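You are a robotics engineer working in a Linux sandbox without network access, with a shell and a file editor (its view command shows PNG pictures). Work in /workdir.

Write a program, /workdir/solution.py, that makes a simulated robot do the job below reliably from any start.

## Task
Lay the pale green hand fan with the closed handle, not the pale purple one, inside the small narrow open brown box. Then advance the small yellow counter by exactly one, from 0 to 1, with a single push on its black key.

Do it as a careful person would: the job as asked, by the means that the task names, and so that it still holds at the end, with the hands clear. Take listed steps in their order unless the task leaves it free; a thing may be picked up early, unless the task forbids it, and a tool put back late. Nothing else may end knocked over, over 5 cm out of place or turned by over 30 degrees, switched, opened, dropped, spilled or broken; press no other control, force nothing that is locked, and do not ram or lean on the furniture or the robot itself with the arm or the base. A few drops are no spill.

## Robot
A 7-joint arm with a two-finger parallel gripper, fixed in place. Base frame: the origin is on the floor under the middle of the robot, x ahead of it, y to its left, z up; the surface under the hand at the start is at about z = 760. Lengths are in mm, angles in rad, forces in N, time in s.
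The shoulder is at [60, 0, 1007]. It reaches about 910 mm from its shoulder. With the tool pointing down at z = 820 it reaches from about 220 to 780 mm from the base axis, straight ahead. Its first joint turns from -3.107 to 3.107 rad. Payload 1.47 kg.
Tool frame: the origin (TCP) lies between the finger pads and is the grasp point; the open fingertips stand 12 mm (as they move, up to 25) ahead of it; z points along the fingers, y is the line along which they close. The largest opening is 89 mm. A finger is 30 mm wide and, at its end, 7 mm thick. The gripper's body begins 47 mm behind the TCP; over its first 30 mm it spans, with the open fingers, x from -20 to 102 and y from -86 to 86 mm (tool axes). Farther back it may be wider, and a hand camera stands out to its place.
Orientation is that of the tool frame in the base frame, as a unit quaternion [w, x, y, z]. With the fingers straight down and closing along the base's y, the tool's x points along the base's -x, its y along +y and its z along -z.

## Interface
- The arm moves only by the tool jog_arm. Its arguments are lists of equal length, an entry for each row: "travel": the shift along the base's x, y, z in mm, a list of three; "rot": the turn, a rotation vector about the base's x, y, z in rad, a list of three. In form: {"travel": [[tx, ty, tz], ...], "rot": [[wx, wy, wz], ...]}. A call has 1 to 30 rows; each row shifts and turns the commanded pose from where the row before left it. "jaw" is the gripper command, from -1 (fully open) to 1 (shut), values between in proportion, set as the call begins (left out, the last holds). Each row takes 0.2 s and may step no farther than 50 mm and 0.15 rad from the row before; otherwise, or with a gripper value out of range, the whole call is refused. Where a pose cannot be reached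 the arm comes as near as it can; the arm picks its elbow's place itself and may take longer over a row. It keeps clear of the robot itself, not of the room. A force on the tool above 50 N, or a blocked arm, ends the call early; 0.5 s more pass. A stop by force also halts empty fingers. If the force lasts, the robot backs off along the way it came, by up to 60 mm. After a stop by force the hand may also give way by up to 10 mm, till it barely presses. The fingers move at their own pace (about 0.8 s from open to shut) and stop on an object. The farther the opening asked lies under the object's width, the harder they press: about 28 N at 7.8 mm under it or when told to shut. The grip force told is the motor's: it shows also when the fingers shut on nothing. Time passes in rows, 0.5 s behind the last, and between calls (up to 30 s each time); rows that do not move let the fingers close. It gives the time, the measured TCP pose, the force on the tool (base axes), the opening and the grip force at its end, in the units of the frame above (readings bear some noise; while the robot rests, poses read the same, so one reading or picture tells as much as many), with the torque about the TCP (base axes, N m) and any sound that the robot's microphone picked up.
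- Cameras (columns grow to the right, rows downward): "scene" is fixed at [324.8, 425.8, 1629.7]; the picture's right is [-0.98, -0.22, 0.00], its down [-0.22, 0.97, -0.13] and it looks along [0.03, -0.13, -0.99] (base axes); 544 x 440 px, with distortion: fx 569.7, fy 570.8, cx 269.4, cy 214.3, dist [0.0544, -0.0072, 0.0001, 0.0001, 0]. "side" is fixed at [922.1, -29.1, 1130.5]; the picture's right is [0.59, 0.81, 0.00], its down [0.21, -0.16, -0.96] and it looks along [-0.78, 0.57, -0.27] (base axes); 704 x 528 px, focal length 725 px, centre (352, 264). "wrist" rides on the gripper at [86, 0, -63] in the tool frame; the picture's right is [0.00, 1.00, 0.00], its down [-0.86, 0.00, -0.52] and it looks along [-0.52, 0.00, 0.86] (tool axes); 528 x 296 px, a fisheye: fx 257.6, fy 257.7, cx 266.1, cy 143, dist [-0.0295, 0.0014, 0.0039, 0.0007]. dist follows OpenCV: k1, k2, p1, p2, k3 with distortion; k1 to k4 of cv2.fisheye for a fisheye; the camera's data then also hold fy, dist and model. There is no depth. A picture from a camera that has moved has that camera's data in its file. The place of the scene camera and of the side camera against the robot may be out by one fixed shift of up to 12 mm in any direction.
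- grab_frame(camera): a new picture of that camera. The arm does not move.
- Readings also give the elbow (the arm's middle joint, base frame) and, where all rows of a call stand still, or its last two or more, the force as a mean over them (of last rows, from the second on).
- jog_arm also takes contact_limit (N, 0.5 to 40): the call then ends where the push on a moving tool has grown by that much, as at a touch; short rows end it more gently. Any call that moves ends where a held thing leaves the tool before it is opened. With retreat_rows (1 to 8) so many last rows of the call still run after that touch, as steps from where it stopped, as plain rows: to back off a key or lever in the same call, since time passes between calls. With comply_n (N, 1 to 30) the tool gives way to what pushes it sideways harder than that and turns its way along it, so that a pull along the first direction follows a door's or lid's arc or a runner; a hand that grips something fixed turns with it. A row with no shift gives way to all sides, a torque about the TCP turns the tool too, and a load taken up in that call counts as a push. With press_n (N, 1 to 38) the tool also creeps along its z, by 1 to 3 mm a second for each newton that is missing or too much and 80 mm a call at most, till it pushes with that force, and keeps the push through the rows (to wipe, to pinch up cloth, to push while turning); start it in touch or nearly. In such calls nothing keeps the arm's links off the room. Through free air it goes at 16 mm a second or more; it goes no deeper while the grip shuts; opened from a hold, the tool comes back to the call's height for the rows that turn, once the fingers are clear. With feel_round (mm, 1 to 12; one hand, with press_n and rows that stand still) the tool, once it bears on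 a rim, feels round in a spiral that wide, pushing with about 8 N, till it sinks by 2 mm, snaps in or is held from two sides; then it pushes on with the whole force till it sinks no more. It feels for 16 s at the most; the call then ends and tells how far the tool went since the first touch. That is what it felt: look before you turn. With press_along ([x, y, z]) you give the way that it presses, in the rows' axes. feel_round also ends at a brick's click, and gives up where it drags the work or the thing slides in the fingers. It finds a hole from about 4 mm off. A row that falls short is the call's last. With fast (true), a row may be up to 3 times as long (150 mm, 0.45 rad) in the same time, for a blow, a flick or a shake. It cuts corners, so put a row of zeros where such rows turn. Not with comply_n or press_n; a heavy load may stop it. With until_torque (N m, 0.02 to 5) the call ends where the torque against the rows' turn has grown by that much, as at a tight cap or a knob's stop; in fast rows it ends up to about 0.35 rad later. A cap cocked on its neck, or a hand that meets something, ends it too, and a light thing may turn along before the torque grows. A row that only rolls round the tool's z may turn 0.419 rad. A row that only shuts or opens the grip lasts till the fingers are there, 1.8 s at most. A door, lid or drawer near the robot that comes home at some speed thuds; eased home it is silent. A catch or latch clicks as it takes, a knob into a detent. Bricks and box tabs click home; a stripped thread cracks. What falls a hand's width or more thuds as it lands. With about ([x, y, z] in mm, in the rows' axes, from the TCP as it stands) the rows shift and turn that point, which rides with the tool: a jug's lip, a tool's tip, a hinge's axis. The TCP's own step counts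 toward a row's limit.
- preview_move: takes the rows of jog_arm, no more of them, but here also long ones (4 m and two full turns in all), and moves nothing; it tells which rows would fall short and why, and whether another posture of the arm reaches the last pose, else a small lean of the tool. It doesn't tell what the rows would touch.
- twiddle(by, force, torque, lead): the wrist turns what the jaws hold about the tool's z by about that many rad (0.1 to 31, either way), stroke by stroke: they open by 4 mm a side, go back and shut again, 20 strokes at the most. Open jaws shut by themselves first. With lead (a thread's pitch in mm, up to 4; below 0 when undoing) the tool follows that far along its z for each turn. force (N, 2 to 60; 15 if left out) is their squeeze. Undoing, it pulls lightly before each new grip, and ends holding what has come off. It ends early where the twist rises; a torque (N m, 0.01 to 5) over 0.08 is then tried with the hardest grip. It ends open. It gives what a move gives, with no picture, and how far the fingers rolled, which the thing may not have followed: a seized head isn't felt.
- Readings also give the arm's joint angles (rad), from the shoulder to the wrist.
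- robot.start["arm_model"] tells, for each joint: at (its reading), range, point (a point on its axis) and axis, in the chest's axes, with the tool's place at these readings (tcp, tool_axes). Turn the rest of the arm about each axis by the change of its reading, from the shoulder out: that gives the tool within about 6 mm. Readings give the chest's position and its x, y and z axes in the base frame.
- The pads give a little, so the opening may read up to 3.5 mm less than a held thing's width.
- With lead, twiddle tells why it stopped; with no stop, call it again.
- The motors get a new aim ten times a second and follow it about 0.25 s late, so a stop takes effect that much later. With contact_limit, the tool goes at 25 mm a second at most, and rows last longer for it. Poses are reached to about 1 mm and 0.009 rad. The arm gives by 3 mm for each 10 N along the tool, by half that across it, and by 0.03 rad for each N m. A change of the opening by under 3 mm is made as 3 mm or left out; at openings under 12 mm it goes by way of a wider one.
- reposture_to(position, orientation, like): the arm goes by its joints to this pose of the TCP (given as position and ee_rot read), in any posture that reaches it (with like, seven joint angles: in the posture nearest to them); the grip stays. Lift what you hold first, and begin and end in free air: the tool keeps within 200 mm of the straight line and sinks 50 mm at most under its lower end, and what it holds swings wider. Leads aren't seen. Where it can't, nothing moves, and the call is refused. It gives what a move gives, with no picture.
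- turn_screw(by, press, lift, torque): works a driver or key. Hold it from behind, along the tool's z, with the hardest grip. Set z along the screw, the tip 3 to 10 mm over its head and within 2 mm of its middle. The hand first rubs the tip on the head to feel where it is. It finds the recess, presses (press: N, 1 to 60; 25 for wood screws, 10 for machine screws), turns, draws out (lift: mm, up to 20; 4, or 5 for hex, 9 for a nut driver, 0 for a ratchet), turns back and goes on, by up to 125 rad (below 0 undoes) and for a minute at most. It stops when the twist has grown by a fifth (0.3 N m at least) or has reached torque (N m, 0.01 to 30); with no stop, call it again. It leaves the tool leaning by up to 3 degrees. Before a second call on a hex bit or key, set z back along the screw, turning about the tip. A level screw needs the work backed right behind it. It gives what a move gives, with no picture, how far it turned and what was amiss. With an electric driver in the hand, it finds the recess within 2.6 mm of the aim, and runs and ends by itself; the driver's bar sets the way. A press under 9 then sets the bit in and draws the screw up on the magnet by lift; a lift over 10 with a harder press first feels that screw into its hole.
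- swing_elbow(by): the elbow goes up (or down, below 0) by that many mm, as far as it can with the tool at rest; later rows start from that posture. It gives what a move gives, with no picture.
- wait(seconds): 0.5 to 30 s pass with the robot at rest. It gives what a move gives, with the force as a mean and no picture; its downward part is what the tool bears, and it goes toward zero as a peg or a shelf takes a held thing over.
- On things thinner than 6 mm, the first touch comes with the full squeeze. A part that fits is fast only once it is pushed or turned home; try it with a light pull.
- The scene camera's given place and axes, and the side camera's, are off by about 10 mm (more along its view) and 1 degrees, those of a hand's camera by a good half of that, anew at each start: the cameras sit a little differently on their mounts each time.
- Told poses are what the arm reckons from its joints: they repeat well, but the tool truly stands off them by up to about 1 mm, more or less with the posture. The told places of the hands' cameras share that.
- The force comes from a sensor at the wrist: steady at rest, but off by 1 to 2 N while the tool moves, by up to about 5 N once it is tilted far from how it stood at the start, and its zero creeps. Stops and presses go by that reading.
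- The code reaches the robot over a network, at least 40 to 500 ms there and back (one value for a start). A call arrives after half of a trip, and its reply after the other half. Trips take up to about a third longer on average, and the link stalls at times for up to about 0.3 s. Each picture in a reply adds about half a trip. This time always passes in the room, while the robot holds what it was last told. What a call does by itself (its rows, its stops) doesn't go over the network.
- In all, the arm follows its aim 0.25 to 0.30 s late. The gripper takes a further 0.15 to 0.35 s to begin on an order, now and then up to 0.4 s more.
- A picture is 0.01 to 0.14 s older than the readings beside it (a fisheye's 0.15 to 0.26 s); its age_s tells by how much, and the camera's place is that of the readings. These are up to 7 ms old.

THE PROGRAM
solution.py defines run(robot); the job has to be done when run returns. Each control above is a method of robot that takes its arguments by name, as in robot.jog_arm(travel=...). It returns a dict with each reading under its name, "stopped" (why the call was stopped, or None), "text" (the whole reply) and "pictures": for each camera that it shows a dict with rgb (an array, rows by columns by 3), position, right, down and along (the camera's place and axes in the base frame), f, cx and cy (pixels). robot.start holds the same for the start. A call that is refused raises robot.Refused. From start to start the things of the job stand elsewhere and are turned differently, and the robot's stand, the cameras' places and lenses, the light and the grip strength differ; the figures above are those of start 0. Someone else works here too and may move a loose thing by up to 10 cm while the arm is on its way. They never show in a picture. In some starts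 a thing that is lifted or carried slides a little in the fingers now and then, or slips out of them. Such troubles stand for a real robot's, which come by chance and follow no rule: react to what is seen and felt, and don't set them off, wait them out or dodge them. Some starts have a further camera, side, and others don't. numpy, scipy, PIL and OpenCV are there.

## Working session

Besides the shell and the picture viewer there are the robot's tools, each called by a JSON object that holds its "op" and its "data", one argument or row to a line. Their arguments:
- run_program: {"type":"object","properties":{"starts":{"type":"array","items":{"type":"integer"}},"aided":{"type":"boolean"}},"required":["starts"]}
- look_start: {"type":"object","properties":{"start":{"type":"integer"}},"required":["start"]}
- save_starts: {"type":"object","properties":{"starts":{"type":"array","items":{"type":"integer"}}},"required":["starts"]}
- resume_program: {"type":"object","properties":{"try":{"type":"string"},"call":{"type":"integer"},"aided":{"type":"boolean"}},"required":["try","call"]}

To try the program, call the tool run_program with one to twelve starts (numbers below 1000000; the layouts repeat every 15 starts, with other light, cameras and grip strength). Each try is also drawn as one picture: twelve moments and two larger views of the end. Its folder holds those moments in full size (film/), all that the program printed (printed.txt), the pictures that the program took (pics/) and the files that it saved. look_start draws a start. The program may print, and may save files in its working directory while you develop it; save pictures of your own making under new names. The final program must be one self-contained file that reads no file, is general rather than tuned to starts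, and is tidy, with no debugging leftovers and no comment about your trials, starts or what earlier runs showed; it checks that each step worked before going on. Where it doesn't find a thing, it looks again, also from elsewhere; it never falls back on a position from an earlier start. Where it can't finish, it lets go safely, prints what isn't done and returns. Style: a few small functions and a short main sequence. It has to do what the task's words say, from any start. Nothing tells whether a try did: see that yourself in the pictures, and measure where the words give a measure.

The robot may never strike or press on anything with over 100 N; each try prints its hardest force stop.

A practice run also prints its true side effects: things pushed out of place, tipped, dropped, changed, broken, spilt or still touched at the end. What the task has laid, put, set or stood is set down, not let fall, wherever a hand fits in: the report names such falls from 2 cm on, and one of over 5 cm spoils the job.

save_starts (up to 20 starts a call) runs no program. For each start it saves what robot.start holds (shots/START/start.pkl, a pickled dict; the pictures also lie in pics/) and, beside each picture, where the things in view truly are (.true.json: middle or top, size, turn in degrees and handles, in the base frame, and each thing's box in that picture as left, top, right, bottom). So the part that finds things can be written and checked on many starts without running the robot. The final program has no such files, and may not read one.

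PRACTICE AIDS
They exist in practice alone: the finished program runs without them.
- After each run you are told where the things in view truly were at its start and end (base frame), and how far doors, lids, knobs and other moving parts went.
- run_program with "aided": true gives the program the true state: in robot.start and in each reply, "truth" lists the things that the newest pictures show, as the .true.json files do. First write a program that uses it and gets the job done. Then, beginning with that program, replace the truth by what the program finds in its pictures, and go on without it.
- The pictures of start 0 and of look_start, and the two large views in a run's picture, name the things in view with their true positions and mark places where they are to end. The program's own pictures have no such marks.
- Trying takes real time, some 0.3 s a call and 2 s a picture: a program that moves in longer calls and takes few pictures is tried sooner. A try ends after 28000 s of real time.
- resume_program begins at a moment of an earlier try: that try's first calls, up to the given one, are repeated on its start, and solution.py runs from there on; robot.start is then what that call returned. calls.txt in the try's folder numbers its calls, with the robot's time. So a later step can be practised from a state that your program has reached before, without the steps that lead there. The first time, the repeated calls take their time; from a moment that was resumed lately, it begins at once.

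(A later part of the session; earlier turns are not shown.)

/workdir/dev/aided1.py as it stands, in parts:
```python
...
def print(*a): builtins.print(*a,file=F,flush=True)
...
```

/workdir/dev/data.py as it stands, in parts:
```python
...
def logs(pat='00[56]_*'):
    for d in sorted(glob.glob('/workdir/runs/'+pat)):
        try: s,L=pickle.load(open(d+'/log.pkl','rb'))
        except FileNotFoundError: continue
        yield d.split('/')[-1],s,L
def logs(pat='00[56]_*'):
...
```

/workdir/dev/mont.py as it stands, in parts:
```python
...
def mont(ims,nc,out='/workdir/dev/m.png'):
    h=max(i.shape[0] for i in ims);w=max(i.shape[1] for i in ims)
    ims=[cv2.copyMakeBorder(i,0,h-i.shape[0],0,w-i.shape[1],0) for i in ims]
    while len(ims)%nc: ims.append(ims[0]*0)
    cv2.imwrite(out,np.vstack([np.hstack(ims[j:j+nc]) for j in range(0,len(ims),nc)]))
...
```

```bash
cd /workdir; ls; ls dev; ls runs | head -50; cat dev/vis.py
```

```text
dev
pics
runs
shots
solution.py
start0
aided1.py
ba.py
base.py
cols.py
data.py
draw.py
explore1.py
explore2.py
ls.py
m.png
m2.png
m_scene0.png
m_scene1.png
m_side0.png
m_side1.png
m_wrist.png
mont.py
t1.py
vis.py
002_start0
003_start14
004_start14
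005_start1
005_start2
005_start3
005_start4
005_start5
005_start6
006_start10
006_start11
006_start12
006_start13
006_start15
006_start16
006_start29
006_start7
006_start8
006_start9
from itertools import product
import cv2
import numpy as np
from scipy.ndimage import gaussian_filter1d, map_coordinates
from scipy.spatial import ConvexHull
from scipy.spatial.transform import Rotation

BENCH = 760.0

def frame(position=(0, 0, 0), turn=(0, 0, 0)):
    pose = np.eye(4)
    pose[:3, :3] = Rotation.from_rotvec(turn).as_matrix()
    pose[:3, 3] = position
    return pose

def place(pose, points):
    return np.asarray(points, float) @ pose[:3, :3].T + pose[:3, 3]

def heading(pose):
    return np.arctan2(pose[1, 0], pose[0, 0])

def block(xs, ys, zs):
    return np.array(list(product(xs, ys, zs)), float)

def drum(x, y, radius, zs, count=32):
    angles = np.arange(count) * 2 * np.pi / count
    return np.array([(x + radius * np.cos(a), y + radius * np.sin(a), z) for a in angles for z in zs])

def ramp(value, zero, one):
    return np.clip((value - zero) / (one - zero), 0, 1)

def colour_maps(rgb):
    rgb = cv2.GaussianBlur(rgb.astype(np.float32), (0, 0), 0.6)
    red, green, blue = np.moveaxis(np.log(rgb + 4), -1, 0)
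    greenness, warmth = green - (red + blue) / 2, red - blue
    mat = (greenness > 0.3) & (warmth < -0.15)
    light = rgb[..., 1] / (np.median(rgb[..., 1][mat]) if mat.any() else 100)
    pale = ramp(greenness, 0.45, 0.2) * ramp(warmth, 0.35, 0.1) * ramp(light, 0.3, 0.6)
    return {
        "pale": pale,
        "mint": pale * ramp(greenness, 0.01, 0.05) * ramp(light, 0.9, 1.4),
        "brown": ramp(red - green, -0.45, 0.15) * ramp(warmth, 0.0, 0.35) * ramp(greenness, 0.4, 0.25) * ramp(light, 0.1, 0.3),
        "yellow": ramp(warmth, 0.1, 1.0) * ramp(greenness, 0.05, 0.3),
        "red": ramp(red - green, 0.2, 0.8),
        "black": ramp(light, 0.7, 0.25),
    }

class View:
    def __init__(self, picture, camera=None):
        self.picture = picture
        self.camera = told_camera(picture) if camera is None else camera
        self.maps = colour_maps(picture["rgb"])

    def flat(self, points):
        local = (points - self.camera[:3, 3]) @ self.camera[:3, :3]
        return local[..., :2] / np.maximum(local[..., 2:], 1)

    def pixels(self, points):
        pic, flat = self.picture, self.flat(points)
        slope = np.linalg.norm(flat, axis=-1, keepdims=True) + 1e-9
        k = pic.get("dist", np.zeros(4))
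        if pic.get("model") == "fisheye":
            angle = np.arctan(slope)
            bend = angle / slope * np.polyval([k[3], k[2], k[1], k[0], 1], angle ** 2)
        else:
            bend = np.polyval([k[1], k[0], 1], np.minimum(slope, 1) ** 2)
        return flat * bend * [pic["f"], pic.get("fy", pic["f"])] + [pic["cx"], pic["cy"]]

    def colour(self, name, pixels):
        return map_coordinates(self.maps[name], [pixels[..., 1], pixels[..., 0]], order=1, cval=np.nan)

def told_camera(picture):
    pose = frame(picture["position"])
    pose[:3, :3] = np.transpose([picture["right"], picture["down"], picture["along"]])
    return pose

def hidden(view, points, solids, margin=0.012):
    flat, behind = view.flat(points), np.zeros(points.shape[:-1], bool)
    for solid in solids:
        sides = ConvexHull(view.flat(solid)).equations
        behind |= (flat @ sides[:, :2].T + sides[:, 2]).max(-1) < margin
    return behind

def outline(view, solid, screens):
    corners = solid[ConvexHull(view.flat(solid)).vertices]
    sides = np.roll(corners, -1, 0) - corners
    length = np.linalg.norm(sides, axis=1)
    marks = np.arange(0.5, length.sum(), 1.5)
    index = np.searchsorted(np.cumsum(length), marks)
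    along = (sides / length[:, None])[index]
    points = corners[index] + along * (marks - (np.cumsum(length) - length)[index])[:, None]
    tangent = view.pixels(points + along * 0.1) - view.pixels(points)
    normals = tangent[:, ::-1] * [1, -1] / np.linalg.norm(tangent, axis=1, keepdims=True)
    keep = ~hidden(view, points, screens)
    return points[keep], normals[keep]

def edges(view, parts, pose, screens, reach):
    found = []
    steps = np.arange(-reach - 1, reach + 1.1, 0.5)
    for colour, sign, solid in parts:
        others = [place(pose, s) for c, g, s in parts if s is not solid and sign > 0 and g > 0 and c == colour]
        points, normals = outline(view, place(pose, solid), others + list(screens))
        profile = sign * view.colour(colour, view.pixels(points)[:, None] + normals[:, None] * steps[:, None])
        seen = ~np.isnan(profile).any(1)
        drop = -5 * gaussian_filter1d(profile[seen], 1.6, axis=1, order=1, mode="nearest")
        best = (drop * (1 - 0.3 * (steps / reach) ** 2)).argmax(1)
        found.append((points[seen], normals[seen], steps[best], drop[np.arange(len(best)), best]))
    return [np.concatenate(column) for column in zip(*found)]

def nudged(pose, step):
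    moved = frame(turn=step[3:]) @ pose
    moved[:3, 3] = pose[:3, 3] + step[:3]
    return moved

def fit(view, parts, pose, slack, screens=(), reaches=(14, 14, 9, 6, 4, 3, 3)):
    stiffness, total = 1 / np.square(slack), np.zeros(6)
    for reach in reaches:
        points, normals, miss, contrast = edges(view, parts, pose, screens, reach)
        local, here = place(np.linalg.inv(pose), points), view.pixels(points)
        slopes = np.stack([((view.pixels(place(nudged(pose, e), local)) - here) * normals).sum(1) / 1e-4
                           for e in np.eye(6) * 1e-4], 1)
        step = np.zeros(6)
        for width in (1, 0.5, 0.25, 0.25):
            weight = 0.3 * ramp(contrast, 0.1, 0.5) / (1 + ((miss - slopes @ step) / (width * reach)) ** 2) ** 2
            step = np.linalg.solve(slopes.T * weight @ slopes + np.diag(stiffness),
                                   slopes.T @ (weight * miss) - stiffness * total)
        pose, total = nudged(pose, step), total + step
    good = (contrast > 0.25) & (np.abs(miss) <= 1.5)
    return pose, good.sum() / max(len(good), 60)

def fingers(opening):
    tip = 12 - 42.04 + np.sqrt(55 ** 2 - (opening / 2 - 8.9) ** 2)
    return [np.vstack([block((-15, 15), side * np.array([0, 6]) + side * opening / 2, (tip - 4,)),
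                       block((-11.5, 11.5), side * np.array([0, 6]) + side * opening / 2, (tip,)),
                       block((-15, 15), side * np.array([0, 8]) + side * opening / 2, (tip - 50,))]) for side in (-1, 1)]

def tool_pose(reading):
    w, x, y, z = reading["ee_rot"]
    return frame(reading["position"], Rotation.from_quat([x, y, z, w]).as_rotvec())

FAN = [("pale", 1, drum(-50.5, 0, 27, (0, 64))), ("pale", 1, block((-30, 77.5), (-14.5, 14.5), (0, 33)))]
BOX = [("brown", 1, block((-88, 88), (-37, 37), (0, 70)))]
COUNTER = [("yellow", 1, block((-40, 40), (-28, 28), (0, 21))), ("yellow", -1, drum(-16, -12, 11, (22, 29))),
           ("red", 1, drum(25, -12, 6, (22, 29)))]
```

```bash
cd /workdir; cat dev/aided1.py; cat dev/data.py; cat dev/mont.py; cat dev/draw.py; cat dev/t1.py
```

```text
import numpy as np, pickle
from scipy.spatial.transform import Rotation as Rot
import builtins
F=open('trace.txt','w')
def print(*a): builtins.print(*a,file=F,flush=True)
def wrap(a): return (a+np.pi)%(2*np.pi)-np.pi
def down(yaw): return Rot.from_euler('z',yaw)*Rot.from_euler('x',np.pi)
SH=np.array([60.,0,1007])
def az(p): return np.arctan2(p[1]-SH[1],p[0]-SH[0])
def leaned(p,R,off):
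    out=np.array([np.cos(az(p)),np.sin(az(p)),0])
    for l in np.radians(np.arange(0,30,0.25)):
        Q=Rot.from_rotvec(np.cross(out,[0,0,1])*l)*R
        tcp=p-Q.apply(off); z=Q.apply([0,0,1]); v=tcp-247*z-SH
        if np.hypot(v@z,np.linalg.norm(v-(v@z)*z)-76)<641: break
    return tcp,Q
class A:
    def __init__(s,robot): s.r=robot; s.s=robot.start; s.log=[]; s.truth={}; s.upd(robot.start)
    def upd(s,g):
        for t in g.get('truth',[]):
            n=t['name']+('T' if 'top' in t else '')
            if n=='finished fan' and n in s.truth and np.linalg.norm(np.subtract(t['centre'],s.truth[n]['centre']))>np.linalg.norm(np.subtract(g['truth'][0].get('centre',[0,0,0]),s.truth[n]['centre'])): continue
            if n=='finished fan' and t is not g['truth'][0]: continue
            s.truth[n]=t
    def pose(s):
        w,x,y,z=s.s['ee_rot']; return np.array(s.s['position']),Rot.from_quat([x,y,z,w])
    def jog(s,**k):
        s.s=s.r.jog_arm(**k); s.upd(s.s)
        print(s.s['t'],s.s['position'],s.s['contact_force'],s.s['opening'],s.s['grip_force'],[l[:70] for l in s.s['text'].split('\n') if l.split(':')[0] not in('t','position','ee_rot','contact_force','torque','opening','grip_force','joint angles','elbow','chest position','chest axes','mean force') and 'allow' not in l and 'truth' not in l],s.st()); return s.s
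    def st(s):
        f=s.truth['finished fan'];b=s.truth['fan boxT']
        return f['centre'],f['yaw'],f['tilt'],b['top'][:2],b['yaw'],s.truth['count key']['centre'][:2]
    def go(s,p,yaw,off=(0,0,0),step=35,**k):
        p0,R0=s.pose();p=np.array(p,float); a=p0+R0.apply(off)
        x=R0.apply([1,0,0]);y0=np.arctan2(x[1],x[0])
        j7=s.s['joint angles'][6]
        f0=-j7+wrap(y0-az(a)+j7); f1=wrap(yaw-az(p))
        dy=f1-f0+az(p)-az(a)
        n=int(max(np.linalg.norm(p-a)/step,abs(dy)/0.12,1))+1
        tr=[];ro=[]
        for t in np.arange(1,n+1)/n:
            p1,R1=leaned(a+t*(p-a),down(y0+t*dy),off)
            tr.append((p1-p0).tolist()); ro.append((R1*R0.inv()).as_rotvec().tolist()); p0,R0=p1,R1
        for i in range(0,n,30): s.jog(travel=tr[i:i+30],rot=ro[i:i+30],**k)
    def look(s,c,tag):
        g=s.r.grab_frame(camera=c); s.upd(g); s.log.append((tag,c,g,s.s)); print('  look',tag,s.st(),g.get('heard','')); return g
    def jaw(s,j): s.jog(travel=[[0,0,0]],rot=[[0,0,0]],jaw=j)
def unit(y): return np.array([np.cos(y),np.sin(y),0])
def run(robot):
    a=A(robot)
    try: main(a)
    finally: pickle.dump((robot.start,a.log),open('log.pkl','wb'))
def main(a):
    Z=np.array([0,0,1.])
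    def fan():
        f=a.truth['finished fan']; y=np.radians(f['yaw']); g=np.array(f['centre'])-4*unit(y); g[2]=0; return g,y
    def box():
        b=a.truth['fan boxT']; y=np.radians(b['yaw']+90); c=np.array(b['top']); c[2]=0
        if abs(wrap(y-az(c)))>np.pi/2: y+=np.pi
        return c,y
    g,y=fan(); a.go(g+920*Z,y); a.look('wrist','fan920')
    g,y=fan(); a.go(g+865*Z,y); a.look('wrist','fan865')
    g,y=fan(); a.go(g+850*Z,y,jaw=-0.3); a.go(g+805*Z,y,contact_limit=8); a.look('wrist','fan805')
    a.jaw(1); a.look('wrist','held0')
    a.go(g+905*Z,y); a.look('wrist','held1'); a.look('scene','held1')
    c,y=box(); side=unit(y+np.pi/2); side*=-np.sign(side@unit(az(c)))
    a.go(c+70*side+15*unit(y)+915*Z,y); a.look('wrist','boxside')
    off=(4,0,13)
    c,y=box(); a.go(c+878*Z,y,off); a.look('wrist','hover'); a.look('scene','hover')
    if a.s['opening']<10:
        a.go(c+950*Z,y,jaw=-1); a.look('wrist','lost'); a.look('scene','lost'); return
    c,y=box(); a.go(c+875*Z,y,off); a.go(c+792*Z,y,off,contact_limit=3,step=15); a.look('wrist','down')
    a.jaw(0.22); a.look('wrist','released')
    a.go(c+890*Z,y,off); a.look('wrist','placed')
    k=np.array(a.truth['count key']['centre']); k[2]=0
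    a.go(k+880*Z,az(k),jaw=-1); a.look('wrist','cnt880')
    k=np.array(a.truth['count key']['centre']); k[2]=0
    a.go(k+815*Z,az(k),(0,0,25),jaw=1); a.look('wrist','cnt840')
    a.go(k+795*Z,az(k),(0,0,25))
    a.jog(travel=[[0,0,-2]]*8+[[0,0,10]]*2,rot=[[0,0,0]]*10,contact_limit=5,retreat_rows=2)
    a.go(k+860*Z,az(k),jaw=-1); a.look('wrist','end')
import pickle, json, glob, numpy as np, cv2
def truth_of(things):
    T={}
    f=[t for t in things if t['name']=='finished fan'][0]
    T['fan']=(np.array(f['centre'])-[0,0,32],np.radians(f['yaw']),f['tilt'])
    b=[t for t in things if 'top' in t][0]
    T['box']=(np.array(b['top'])-[0,0,1],np.radians(b['yaw']+90),0)
    k=[t for t in things if t['name']=='count key'][0]
    T['key']=np.array(k['centre'])+[0,0,4]
    c=[t for t in things if t['name']=='tally counter']
    if c: T['counter']=(np.array(c[0]['centre'])-[0,0,11],np.radians(c[0]['yaw']),0)
    return T
def starts():
    for d in sorted(glob.glob('/workdir/shots/*'),key=lambda d:int(d.split('/')[-1])):
        i=int(d.split('/')[-1]); s=pickle.load(open(d+'/start.pkl','rb'))
        T=truth_of(json.load(open(d+'/pics/000_scene.true.json'))['things'])
        y=T['fan'][1]-np.pi/2; c,sn=np.cos(y),np.sin(y)
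        T['counter']=(T['key']-[c*-16+sn*12,sn*-16-c*12,29],y,0)
        yield i,s,T
def project(pic,P):
    A=np.array([pic['right'],pic['down'],pic['along']]); q=(np.asarray(P,float)-pic['position'])@A.T
    r=np.hypot(q[...,0],q[...,1])+1e-9; d=pic.get('dist',[0,0,0,0])
    if pic.get('model')=='fisheye':
        t=np.arctan2(r,q[...,2]); g=t*(1+d[0]*t**2+d[1]*t**4+d[2]*t**6+d[3]*t**8)
    else:
        t=r/q[...,2]; g=t*(1+d[0]*t**2+d[1]*t**4)
    return q[...,:2]*(g/r)[...,None]*[pic['f'],pic.get('fy',pic['f'])]+[pic['cx'],pic['cy']]
def ortho(pic,c,yaw,z,w,h,res):
    u,v=np.meshgrid((np.arange(int(w/res))-w/res/2+.5)*res,-(np.arange(int(h/res))-h/res/2+.5)*res)
    P=np.stack([c[0]+u*np.cos(yaw)-v*np.sin(yaw),c[1]+u*np.sin(yaw)+v*np.cos(yaw),u*0+z],-1)
    m=project(pic,P).astype(np.float32)
    return cv2.remap(pic['rgb'],m[...,0],m[...,1],cv2.INTER_LINEAR)
def logs(pat='00[56]_*'):
    for d in sorted(glob.glob('/workdir/runs/'+pat)):
        try: s,L=pickle.load(open(d+'/log.pkl','rb'))
        except FileNotFoundError: continue
        yield d.split('/')[-1],s,L
def logs(pat='00[56]_*'):
    for d in sorted(glob.glob('/workdir/runs/'+pat)):
        try: s,L=pickle.load(open(d+'/log.pkl','rb'))
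        except FileNotFoundError: continue
        known={}
        def upd(things):
            for t in things:
                n=t['name']+('T' if 'top' in t else '')
                if n=='finished fan' and t is not things[0]: continue
                if n=='finished fan' and n in known and t['tilt']==0 and abs(t['yaw']-known[n]['yaw'])>100 and t['centre'][2]==792: continue
                known[n]=t
        upd(s.get('truth',[]))
        for tag,c,g,st in L:
            upd(st.get('truth',[])) if st is not s else 0; upd(g.get('truth',[])); g['truth']=list(known.values())
        yield d.split('/')[-1],s,L
import sys,cv2,numpy as np,glob,os
def mont(ims,nc,out='/workdir/dev/m.png'):
    h=max(i.shape[0] for i in ims);w=max(i.shape[1] for i in ims)
    ims=[cv2.copyMakeBorder(i,0,h-i.shape[0],0,w-i.shape[1],0) for i in ims]
    while len(ims)%nc: ims.append(ims[0]*0)
    cv2.imwrite(out,np.vstack([np.hstack(ims[j:j+nc]) for j in range(0,len(ims),nc)]))
if __name__=='__main__':
    ims=[]
    for f in sys.argv[2:]:
        i=cv2.imread(f);cv2.putText(i,os.path.basename(f)[:-4],(5,20),0,0.6,(0,255,255),2);ims.append(i)
    mont(ims,int(sys.argv[1]))
import cv2, numpy as np
from vis import *
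def overlay(view,items,sc=2,base=None):
    im=view.picture['rgb'][...,::-1] if base is None else np.dstack([(view.maps[base]*255).astype(np.uint8)]*3)
    im=cv2.resize(np.ascontiguousarray(im),None,fx=sc,fy=sc,interpolation=cv2.INTER_CUBIC)
    for parts,pose,scr in items:
        pts,n,miss,con=edges(view,parts,pose,scr,3)
        for p,m,c in zip(view.pixels(pts),miss,con):
            q=(p+.5)*sc-.5
            cv2.circle(im,(int(round(q[0])),int(round(q[1]))),1,(255,0,255) if (c>0.25 and abs(m)<=1.5) else (0,0,255),-1)
    return im
from data import logs,truth_of
from vis import *; from draw import overlay; from mont import mont
np.set_printoptions(precision=2,suppress=True,linewidth=200)
ims=[]
for n,s,L in logs():
    out=[]
    for tag,c,g,st in L:
        if c!='wrist' or tag not in('fan920','fan865','cnt880','end'): continue
        v=View(g['pictures']['wrist']); T=tool_pose(st)
        parts=[('black',1,f) for f in fingers(st['opening'])]
        P,q=fit(v,parts,T,[6,6,6,.008,.008,.008],reaches=(25,20,14,9,6,4,3,3))
        K=np.linalg.inv(P)@v.camera; D=np.linalg.inv(T)@P
        out.append(np.r_[D[:3,3],np.degrees(Rotation.from_matrix(D[:3,:3]).as_rotvec()),q])
        if tag=='fan865' and len(ims)<4:
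            v2=View(g['pictures']['wrist'],T@K); tr=truth_of(g['truth'])
            F,qf=fit(v2,FAN,frame(tr['fan'][0],[0,0,tr['fan'][1]]),[20,20,10,1e-3,1e-3,.3],[place(T,f) for f in fingers(st['opening'])])
            ims.append(overlay(v2,[(parts,T,[]),(FAN,F,[])],1.5))
    out=np.array(out); print(n,out.mean(0),out.std(0))
mont(ims,2)
```

```bash
cd /workdir; cat dev/ba.py; cat shots/0/pics/*scene*.true.json | head -c 5000
```

```text
from data import logs,truth_of
from vis import *
from scipy.optimize import least_squares
from scipy.sparse import lil_matrix
np.set_printoptions(precision=2,suppress=True,linewidth=200)
G=dict(fw=16,fc=3,fcz=3,ft=0,f0=0,f1=6,f2=8, r0=26,r1=27,hx=-50.5,hz=63.5,hw=15,hl=77.5,hh=32, bl=88,bw=37,bh=70, cl=40,cw=28,ch=21,cr=3,kx=-16,ky=-12,kr=11,kz=28.5,zx=25,zr=6,zz=28.5)
names=list(G)
def shapes(g,op):
    tip=12-42.04+np.sqrt(55**2-(op/2-8.9)**2)+g['ft']
    fi=[np.vstack([block((-g['fw'],g['fw']),s*(np.array([g['f0'],g['f1']])+op/2),(tip-g['fcz'],)),block((-g['fw']+g['fc'],g['fw']-g['fc']),s*(np.array([g['f0'],g['f1']])+op/2),(tip,)),block((-g['fw'],g['fw']),s*(np.array([g['f0'],g['f2']])+op/2),(tip-40,))]) for s in(-1,1)]
    r=g['cr']
    return dict(fingers=[('black',1,f) for f in fi],
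      fan=[('pale',1,np.vstack([drum(g['hx'],0,g['r0'],(0,)),drum(g['hx'],0,g['r1'],(g['hz'],))])),('pale',1,block((-30,g['hl']),(-g['hw'],g['hw']),(0,g['hh'])))],
      box=[('brown',1,block((-g['bl'],g['bl']),(-g['bw'],g['bw']),(0,g['bh'])))],
      counter=[('yellow',1,np.vstack([block((-g['cl'],g['cl']),(-g['cw']+r,g['cw']-r),(1,g['ch'])),block((-g['cl']+r,g['cl']-r),(-g['cw'],g['cw']),(1,g['ch']))])),('yellow',-1,drum(g['kx'],g['ky'],g['kr'],(22,g['kz']))),('red',1,drum(g['zx'],g['ky'],g['zr'],(22,g['zz'])))])
def unpix(pic,uv):
    d=(uv-[pic['cx'],pic['cy']])/[pic['f'],pic['fy']]; r=np.linalg.norm(d,axis=1); t=np.linspace(0,1.4,1000);k=pic['dist']
    th=np.interp(r,t*np.polyval([k[3],k[2],k[1],k[0],1],t*t),t); return d*(np.tan(th)/r)[:,None],np.cos(th)**1.5*257
runs=[]
for n,s,L in logs():
    if n.endswith('15'): continue
    pics=[];K=None
    for tag,c,g,st in sorted(L,key=lambda l:l[0]!='cnt880'):
        if c!='wrist' or tag not in('fan920','fan865','cnt880','end','boxside','hover'): continue
        pic=g['pictures']['wrist']; v=View(pic); T=tool_pose(st); S=shapes(G,st['opening'])
        if K is None:
            P,q=fit(v,S['fingers'],T,[6,6,6,.008,.008,.008],reaches=(25,20,14,9,6,4,3,3)); D=np.linalg.inv(v.camera)@T@np.linalg.inv(P)@v.camera; K=1
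        told=v.camera.copy(); v.camera=told@D
        tr=truth_of(g['truth']); scr=[place(T,f[2]) for f in S['fingers']]
        if tag in('boxside','hover'): scr+=[place(frame(tr['fan'][0],[0,0,tr['fan'][1]]),p[2]) for p in FAN]
        for o in {'fan920':['fingers','fan','counter','box'],'fan865':['fingers','fan'],'cnt880':['fingers','counter'],'end':['fingers','counter'],'boxside':['box'],'hover':['box']}[tag]:
            if o=='fingers': P0=P=T
            else:
                if o not in tr: continue
                P0=frame(tr[o][0],[0,0,tr[o][1]]); P,q=fit(v,S[o],P0,[5,5,3,1e-3,1e-3,.03],scr,(8,5,3,3))
                if q<0.5: continue
            for j,part in enumerate(S[o]):
                oth=[place(P,p[2]) for p in S[o] if p is not part and o=='fan']
                pts,nn,miss,con=edges(v,[part],P,oth+(scr if o!='fingers' else []),4)
                k=(con>0.3)&(abs(miss)<4)
                if k.sum()<5: continue
                fl,sc=unpix(pic,v.pixels(pts[k])+nn[k]*miss[k,None])
                pics.append((o,j,told,P0,st['opening'],fl,sc))
    runs.append((n,np.r_[D[:3,3],Rotation.from_matrix(D[:3,:3]).as_rotvec()*100],pics))
NG=len(names); NP=15
def res_run(g,x,pics):
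    D=frame(x[:3],x[3:6]/100); out=[x[:3]/6,x[3:6]/.8,x[6:]/np.tile([.5,.5,.5],3)*5]; cache={}
    for o,j,told,P0,op,fl,sc in pics:
        if op not in cache: cache[op]=shapes(g,op)
        P=P0
        if o!='fingers':
            e=x[6+3*['fan','box','counter'].index(o):][:3]; P=nudged(P0,np.array([e[0],e[1],0,0,0,e[2]/100]))
        loc=place(np.linalg.inv(told@D)@P,cache[op][o][j][2]); eq=ConvexHull(loc[:,:2]/np.maximum(loc[:,2:],1)).equations
        out.append((fl@eq[:,:2].T+eq[:,2]).max(1)*sc)
    return np.concatenate(out)
g0=np.array(list(G.values()),float)
def res(x):
    g=dict(zip(names,x[:NG])); return np.concatenate([(x[:NG]-g0)/1]+[res_run(g,x[NG+NP*i:NG+NP*(i+1)],r[2]) for i,r in enumerate(runs)])
x=np.r_[g0,np.concatenate([np.r_[r[1],np.zeros(9)] for r in runs])]
lens=[len(res_run(G,x[NG+NP*i:NG+NP*(i+1)],r[2])) for i,r in enumerate(runs)]; off=NG+np.r_[0,np.cumsum(lens)]
for it in range(6):
    r=res(x); J=np.zeros((len(r),len(x)),np.float32)
    for k in range(NG): e=np.zeros(len(x)); e[k]=.02; J[:,k]=(res(x+e)-r)/.02
    for k in range(NP):
        e=np.zeros(len(x)); e[NG+k::NP]=.02; d=(res(x+e)-r)/.02
        for i in range(len(runs)): J[off[i]:off[i+1],NG+NP*i+k]=d[off[i]:off[i+1]]
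    w=1/(1+r**2); w[:NG]=1
    for i in range(len(runs)): w[off[i]:off[i]+NP]=1
    x-=np.linalg.solve((J.T*w)@J,J.T@(w*r)); print(it,np.median(abs(r)))
print({k:round(v,2) for k,v in zip(names,x[:NG].tolist())})
X=x[NG:].reshape(-1,NP); print(X); print(X.mean(0),X.std(0))
{"time_s": 0.0, "things": [{"name": "finished fan", "centre": [530.0, 389.0, 792.0], "size": [155.0, 54.0, 64.0], "yaw": 45.0, "tilt": 0, "foot_top_z": [760.0, 824.0], "box": [94, 196, 186, 274]}, {"name": "fan box", "top": [370.0, 407.0, 761.0], "size": [70.0, 172.0], "yaw": 125.0}, {"name": "count key", "centre": [425.0, 547.0, 785.0], "handles": [[425.0, 547.0, 789.0]], "moves": "slides", "axis": [0.0, 0.0, -1.0], "now": -0.0, "shut_open": [0.0, 2.0], "box": [172, 354, 188, 371]}, {"name": "fan box", "centre": [370.0, 407.0, 795.0], "size": [74.0, 176.0, 70.0], "yaw": 125.0, "tilt": 0, "foot_top_z": [760.0, 830.0], "box": [169, 223, 297, 323]}, {"name": "zero key", "centre": [454.0, 518.0, 785.0], "handles": [[454.0, 518.0, 789.0]], "moves": "slides", "axis": [0.0, 0.0, -1.0], "now": -0.0, "shut_open": [0.0, 2.0], "box": [160, 333, 170, 342]}, {"name": "fan impeller", "centre": [495.0, 354.0, 783.0], "moves": "turns", "axis": [0.0, 0.0, 1.0], "pivot": [495.0, 354.0, 783.0], "now": 0.0, "shut_open": [0.0, 360.0], "box": [153, 204, 176, 231]}, {"name": "tally counter", "centre": [445.0, 545.0, 771.0], "size": [80.0, 56.0, 22.0], "yaw": -45.0, "tilt": 0, "foot_top_z": [760.0, 782.0], "box": [138, 323, 199, 391]}, {"name": "handle cover", "centre": [551.0, 410.0, 790.0], "size": [98.0, 29.0, 9.0], "yaw": 45.0, "tilt": 0, "foot_top_z": [785.0, 794.0], "box": [84, 222, 152, 274]}, {"name": "green fan power button", "centre": [558.0, 417.0, 794.0], "handles": [[558.0, 417.0, 796.0]], "moves": "slides", "axis":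 [0.0, 0.0, -1.0], "now": -0.0, "shut_open": [0.0, 1.0], "box": [107, 247, 115, 255]}, {"name": "air tester switch", "centre": [534.0, 605.0, 811.0], "handles": [[534.0, 605.0, 817.0]], "moves": "turns", "axis": [0.0, 0.0, -1.0], "pivot": [534.0, 605.0, 800.0], "now": 0.0, "shut_open": [0.0, 90.0], "box": [75, 378, 100, 401]}, {"name": "motor lead", "centre": [185.0, 743.0, 791.0], "moves": "turns", "axis": [0.28, 0.96, 0.0], "pivot": [191.0, 741.0, 789.0], "now": -0.0, "shut_open": [0.0, 170.0]}, {"name": "cooler lead", "centre": [198.0, 742.0, 780.0], "moves": "turns", "axis": [0.54, 0.84, 0.0], "pivot": [202.0, 739.0, 771.0], "now": -0.1, "shut_open": [0.0, 37.0]}, {"name": "cooler lead", "centre": [188.0, 749.0, 792.0], "moves": "turns", "axis": [0.57, 0.82, 0.0], "pivot": [194.0, 745.0, 789.0], "now": -0.0, "shut_open": [0.0, 170.0]}, {"name": "battery lead", "centre": [200.0, 745.0, 780.0], "moves": "turns", "axis": [0.67, 0.74, 0.0], "pivot": [203.0, 742.0, 771.0], "now": -0.1, "shut_open": [0.0, 37.0]}, {"name": "motor lead", "centre": [171.0, 747.0, 792.0], "moves": "turns", "axis": [0.28, 0.96, 0.0], "pivot": [178.0, 745.0, 792.0], "now": -0.0, "shut_open": [0.0, 170.0]}, {"name": "battery lead", "centre": [191.0, 753.0, 791.0], "moves": "turns", "axis": [0.7, 0.71, 0.0], "pivot": [196.0, 748.0, 789.0], "now": -0.0, "shut_open": [0.0, 170.0]}]}
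```

View /workdir/start0/pics/000_scene.png

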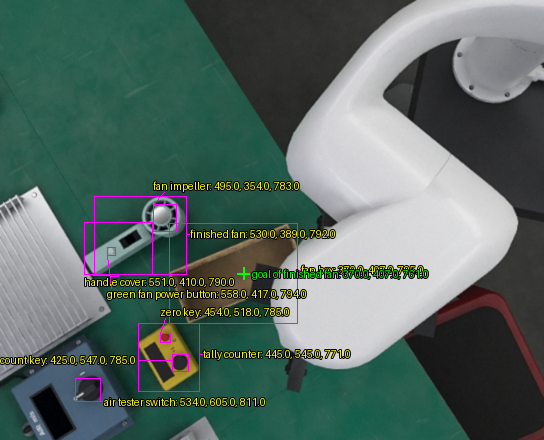

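```bash
cd /workdir; ls runs/005_start1 runs/005_start1/pics; cd dev; python -c "
from data import *
from mont import mont
for n,s,L in logs('005_start1'):
    ims=[]
    for tag,c,g,st in L:
        if c=='wrist':
            im=np.ascontiguousarray(g['pictures'][c]['rgb'][...,::-1]); cv2.putText(im,tag,(5,20),0,.6,(0,255,255),2); ims.append(im)
    mont(ims,3)
    print({k:v for k,v in g['pictures']['wrist'].items() if k!='rgb'})
    print(s.keys())
"
```

```text
runs/005_start1:
calls.txt
film
film.png
log.pkl
pics
printed.txt
solution.py

runs/005_start1/pics:
000_scene.json
000_scene.png
000_side.json
000_side.png
000_wrist.json
000_wrist.png
002_wrist.json
002_wrist.png
005_wrist.json
005_wrist.png
008_wrist.json
008_wrist.png
011_wrist.json
011_wrist.png
013_wrist.json
013_wrist.png
014_scene.json
014_scene.png
016_wrist.json
016_wrist.png
019_wrist.json
019_wrist.png
020_scene.json
020_scene.png
024_wrist.json
024_wrist.png
026_wrist.json
026_wrist.png
028_wrist.json
028_wrist.png
031_wrist.json
031_wrist.png
033_wrist.json
033_wrist.png
038_wrist.json
038_wrist.png
{'position': array([549.4, 615.4, 924.9]), 'right': array([ 7.858e-01, -6.185e-01, -2.000e-04]), 'down': array([-0.5291, -0.6723,  0.5178]), 'along': array([-0.3203, -0.4067, -0.8555]), 'f': 257.6, 'cx': 266.1, 'cy': 143.0, 'fy': 257.7, 'dist': array([-0.0295,  0.0014,  0.0039,  0.0007]), 'model': 'fisheye', 'age_s': 0.174}
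dict_keys(['stopped', 'text', 't', 'position', 'ee_rot', 'contact_force', 'torque', 'opening', 'grip_force', 'joint angles', 'elbow', 'chest position', 'chest axes', 'truth', 'pictures', 'arm_model'])
```

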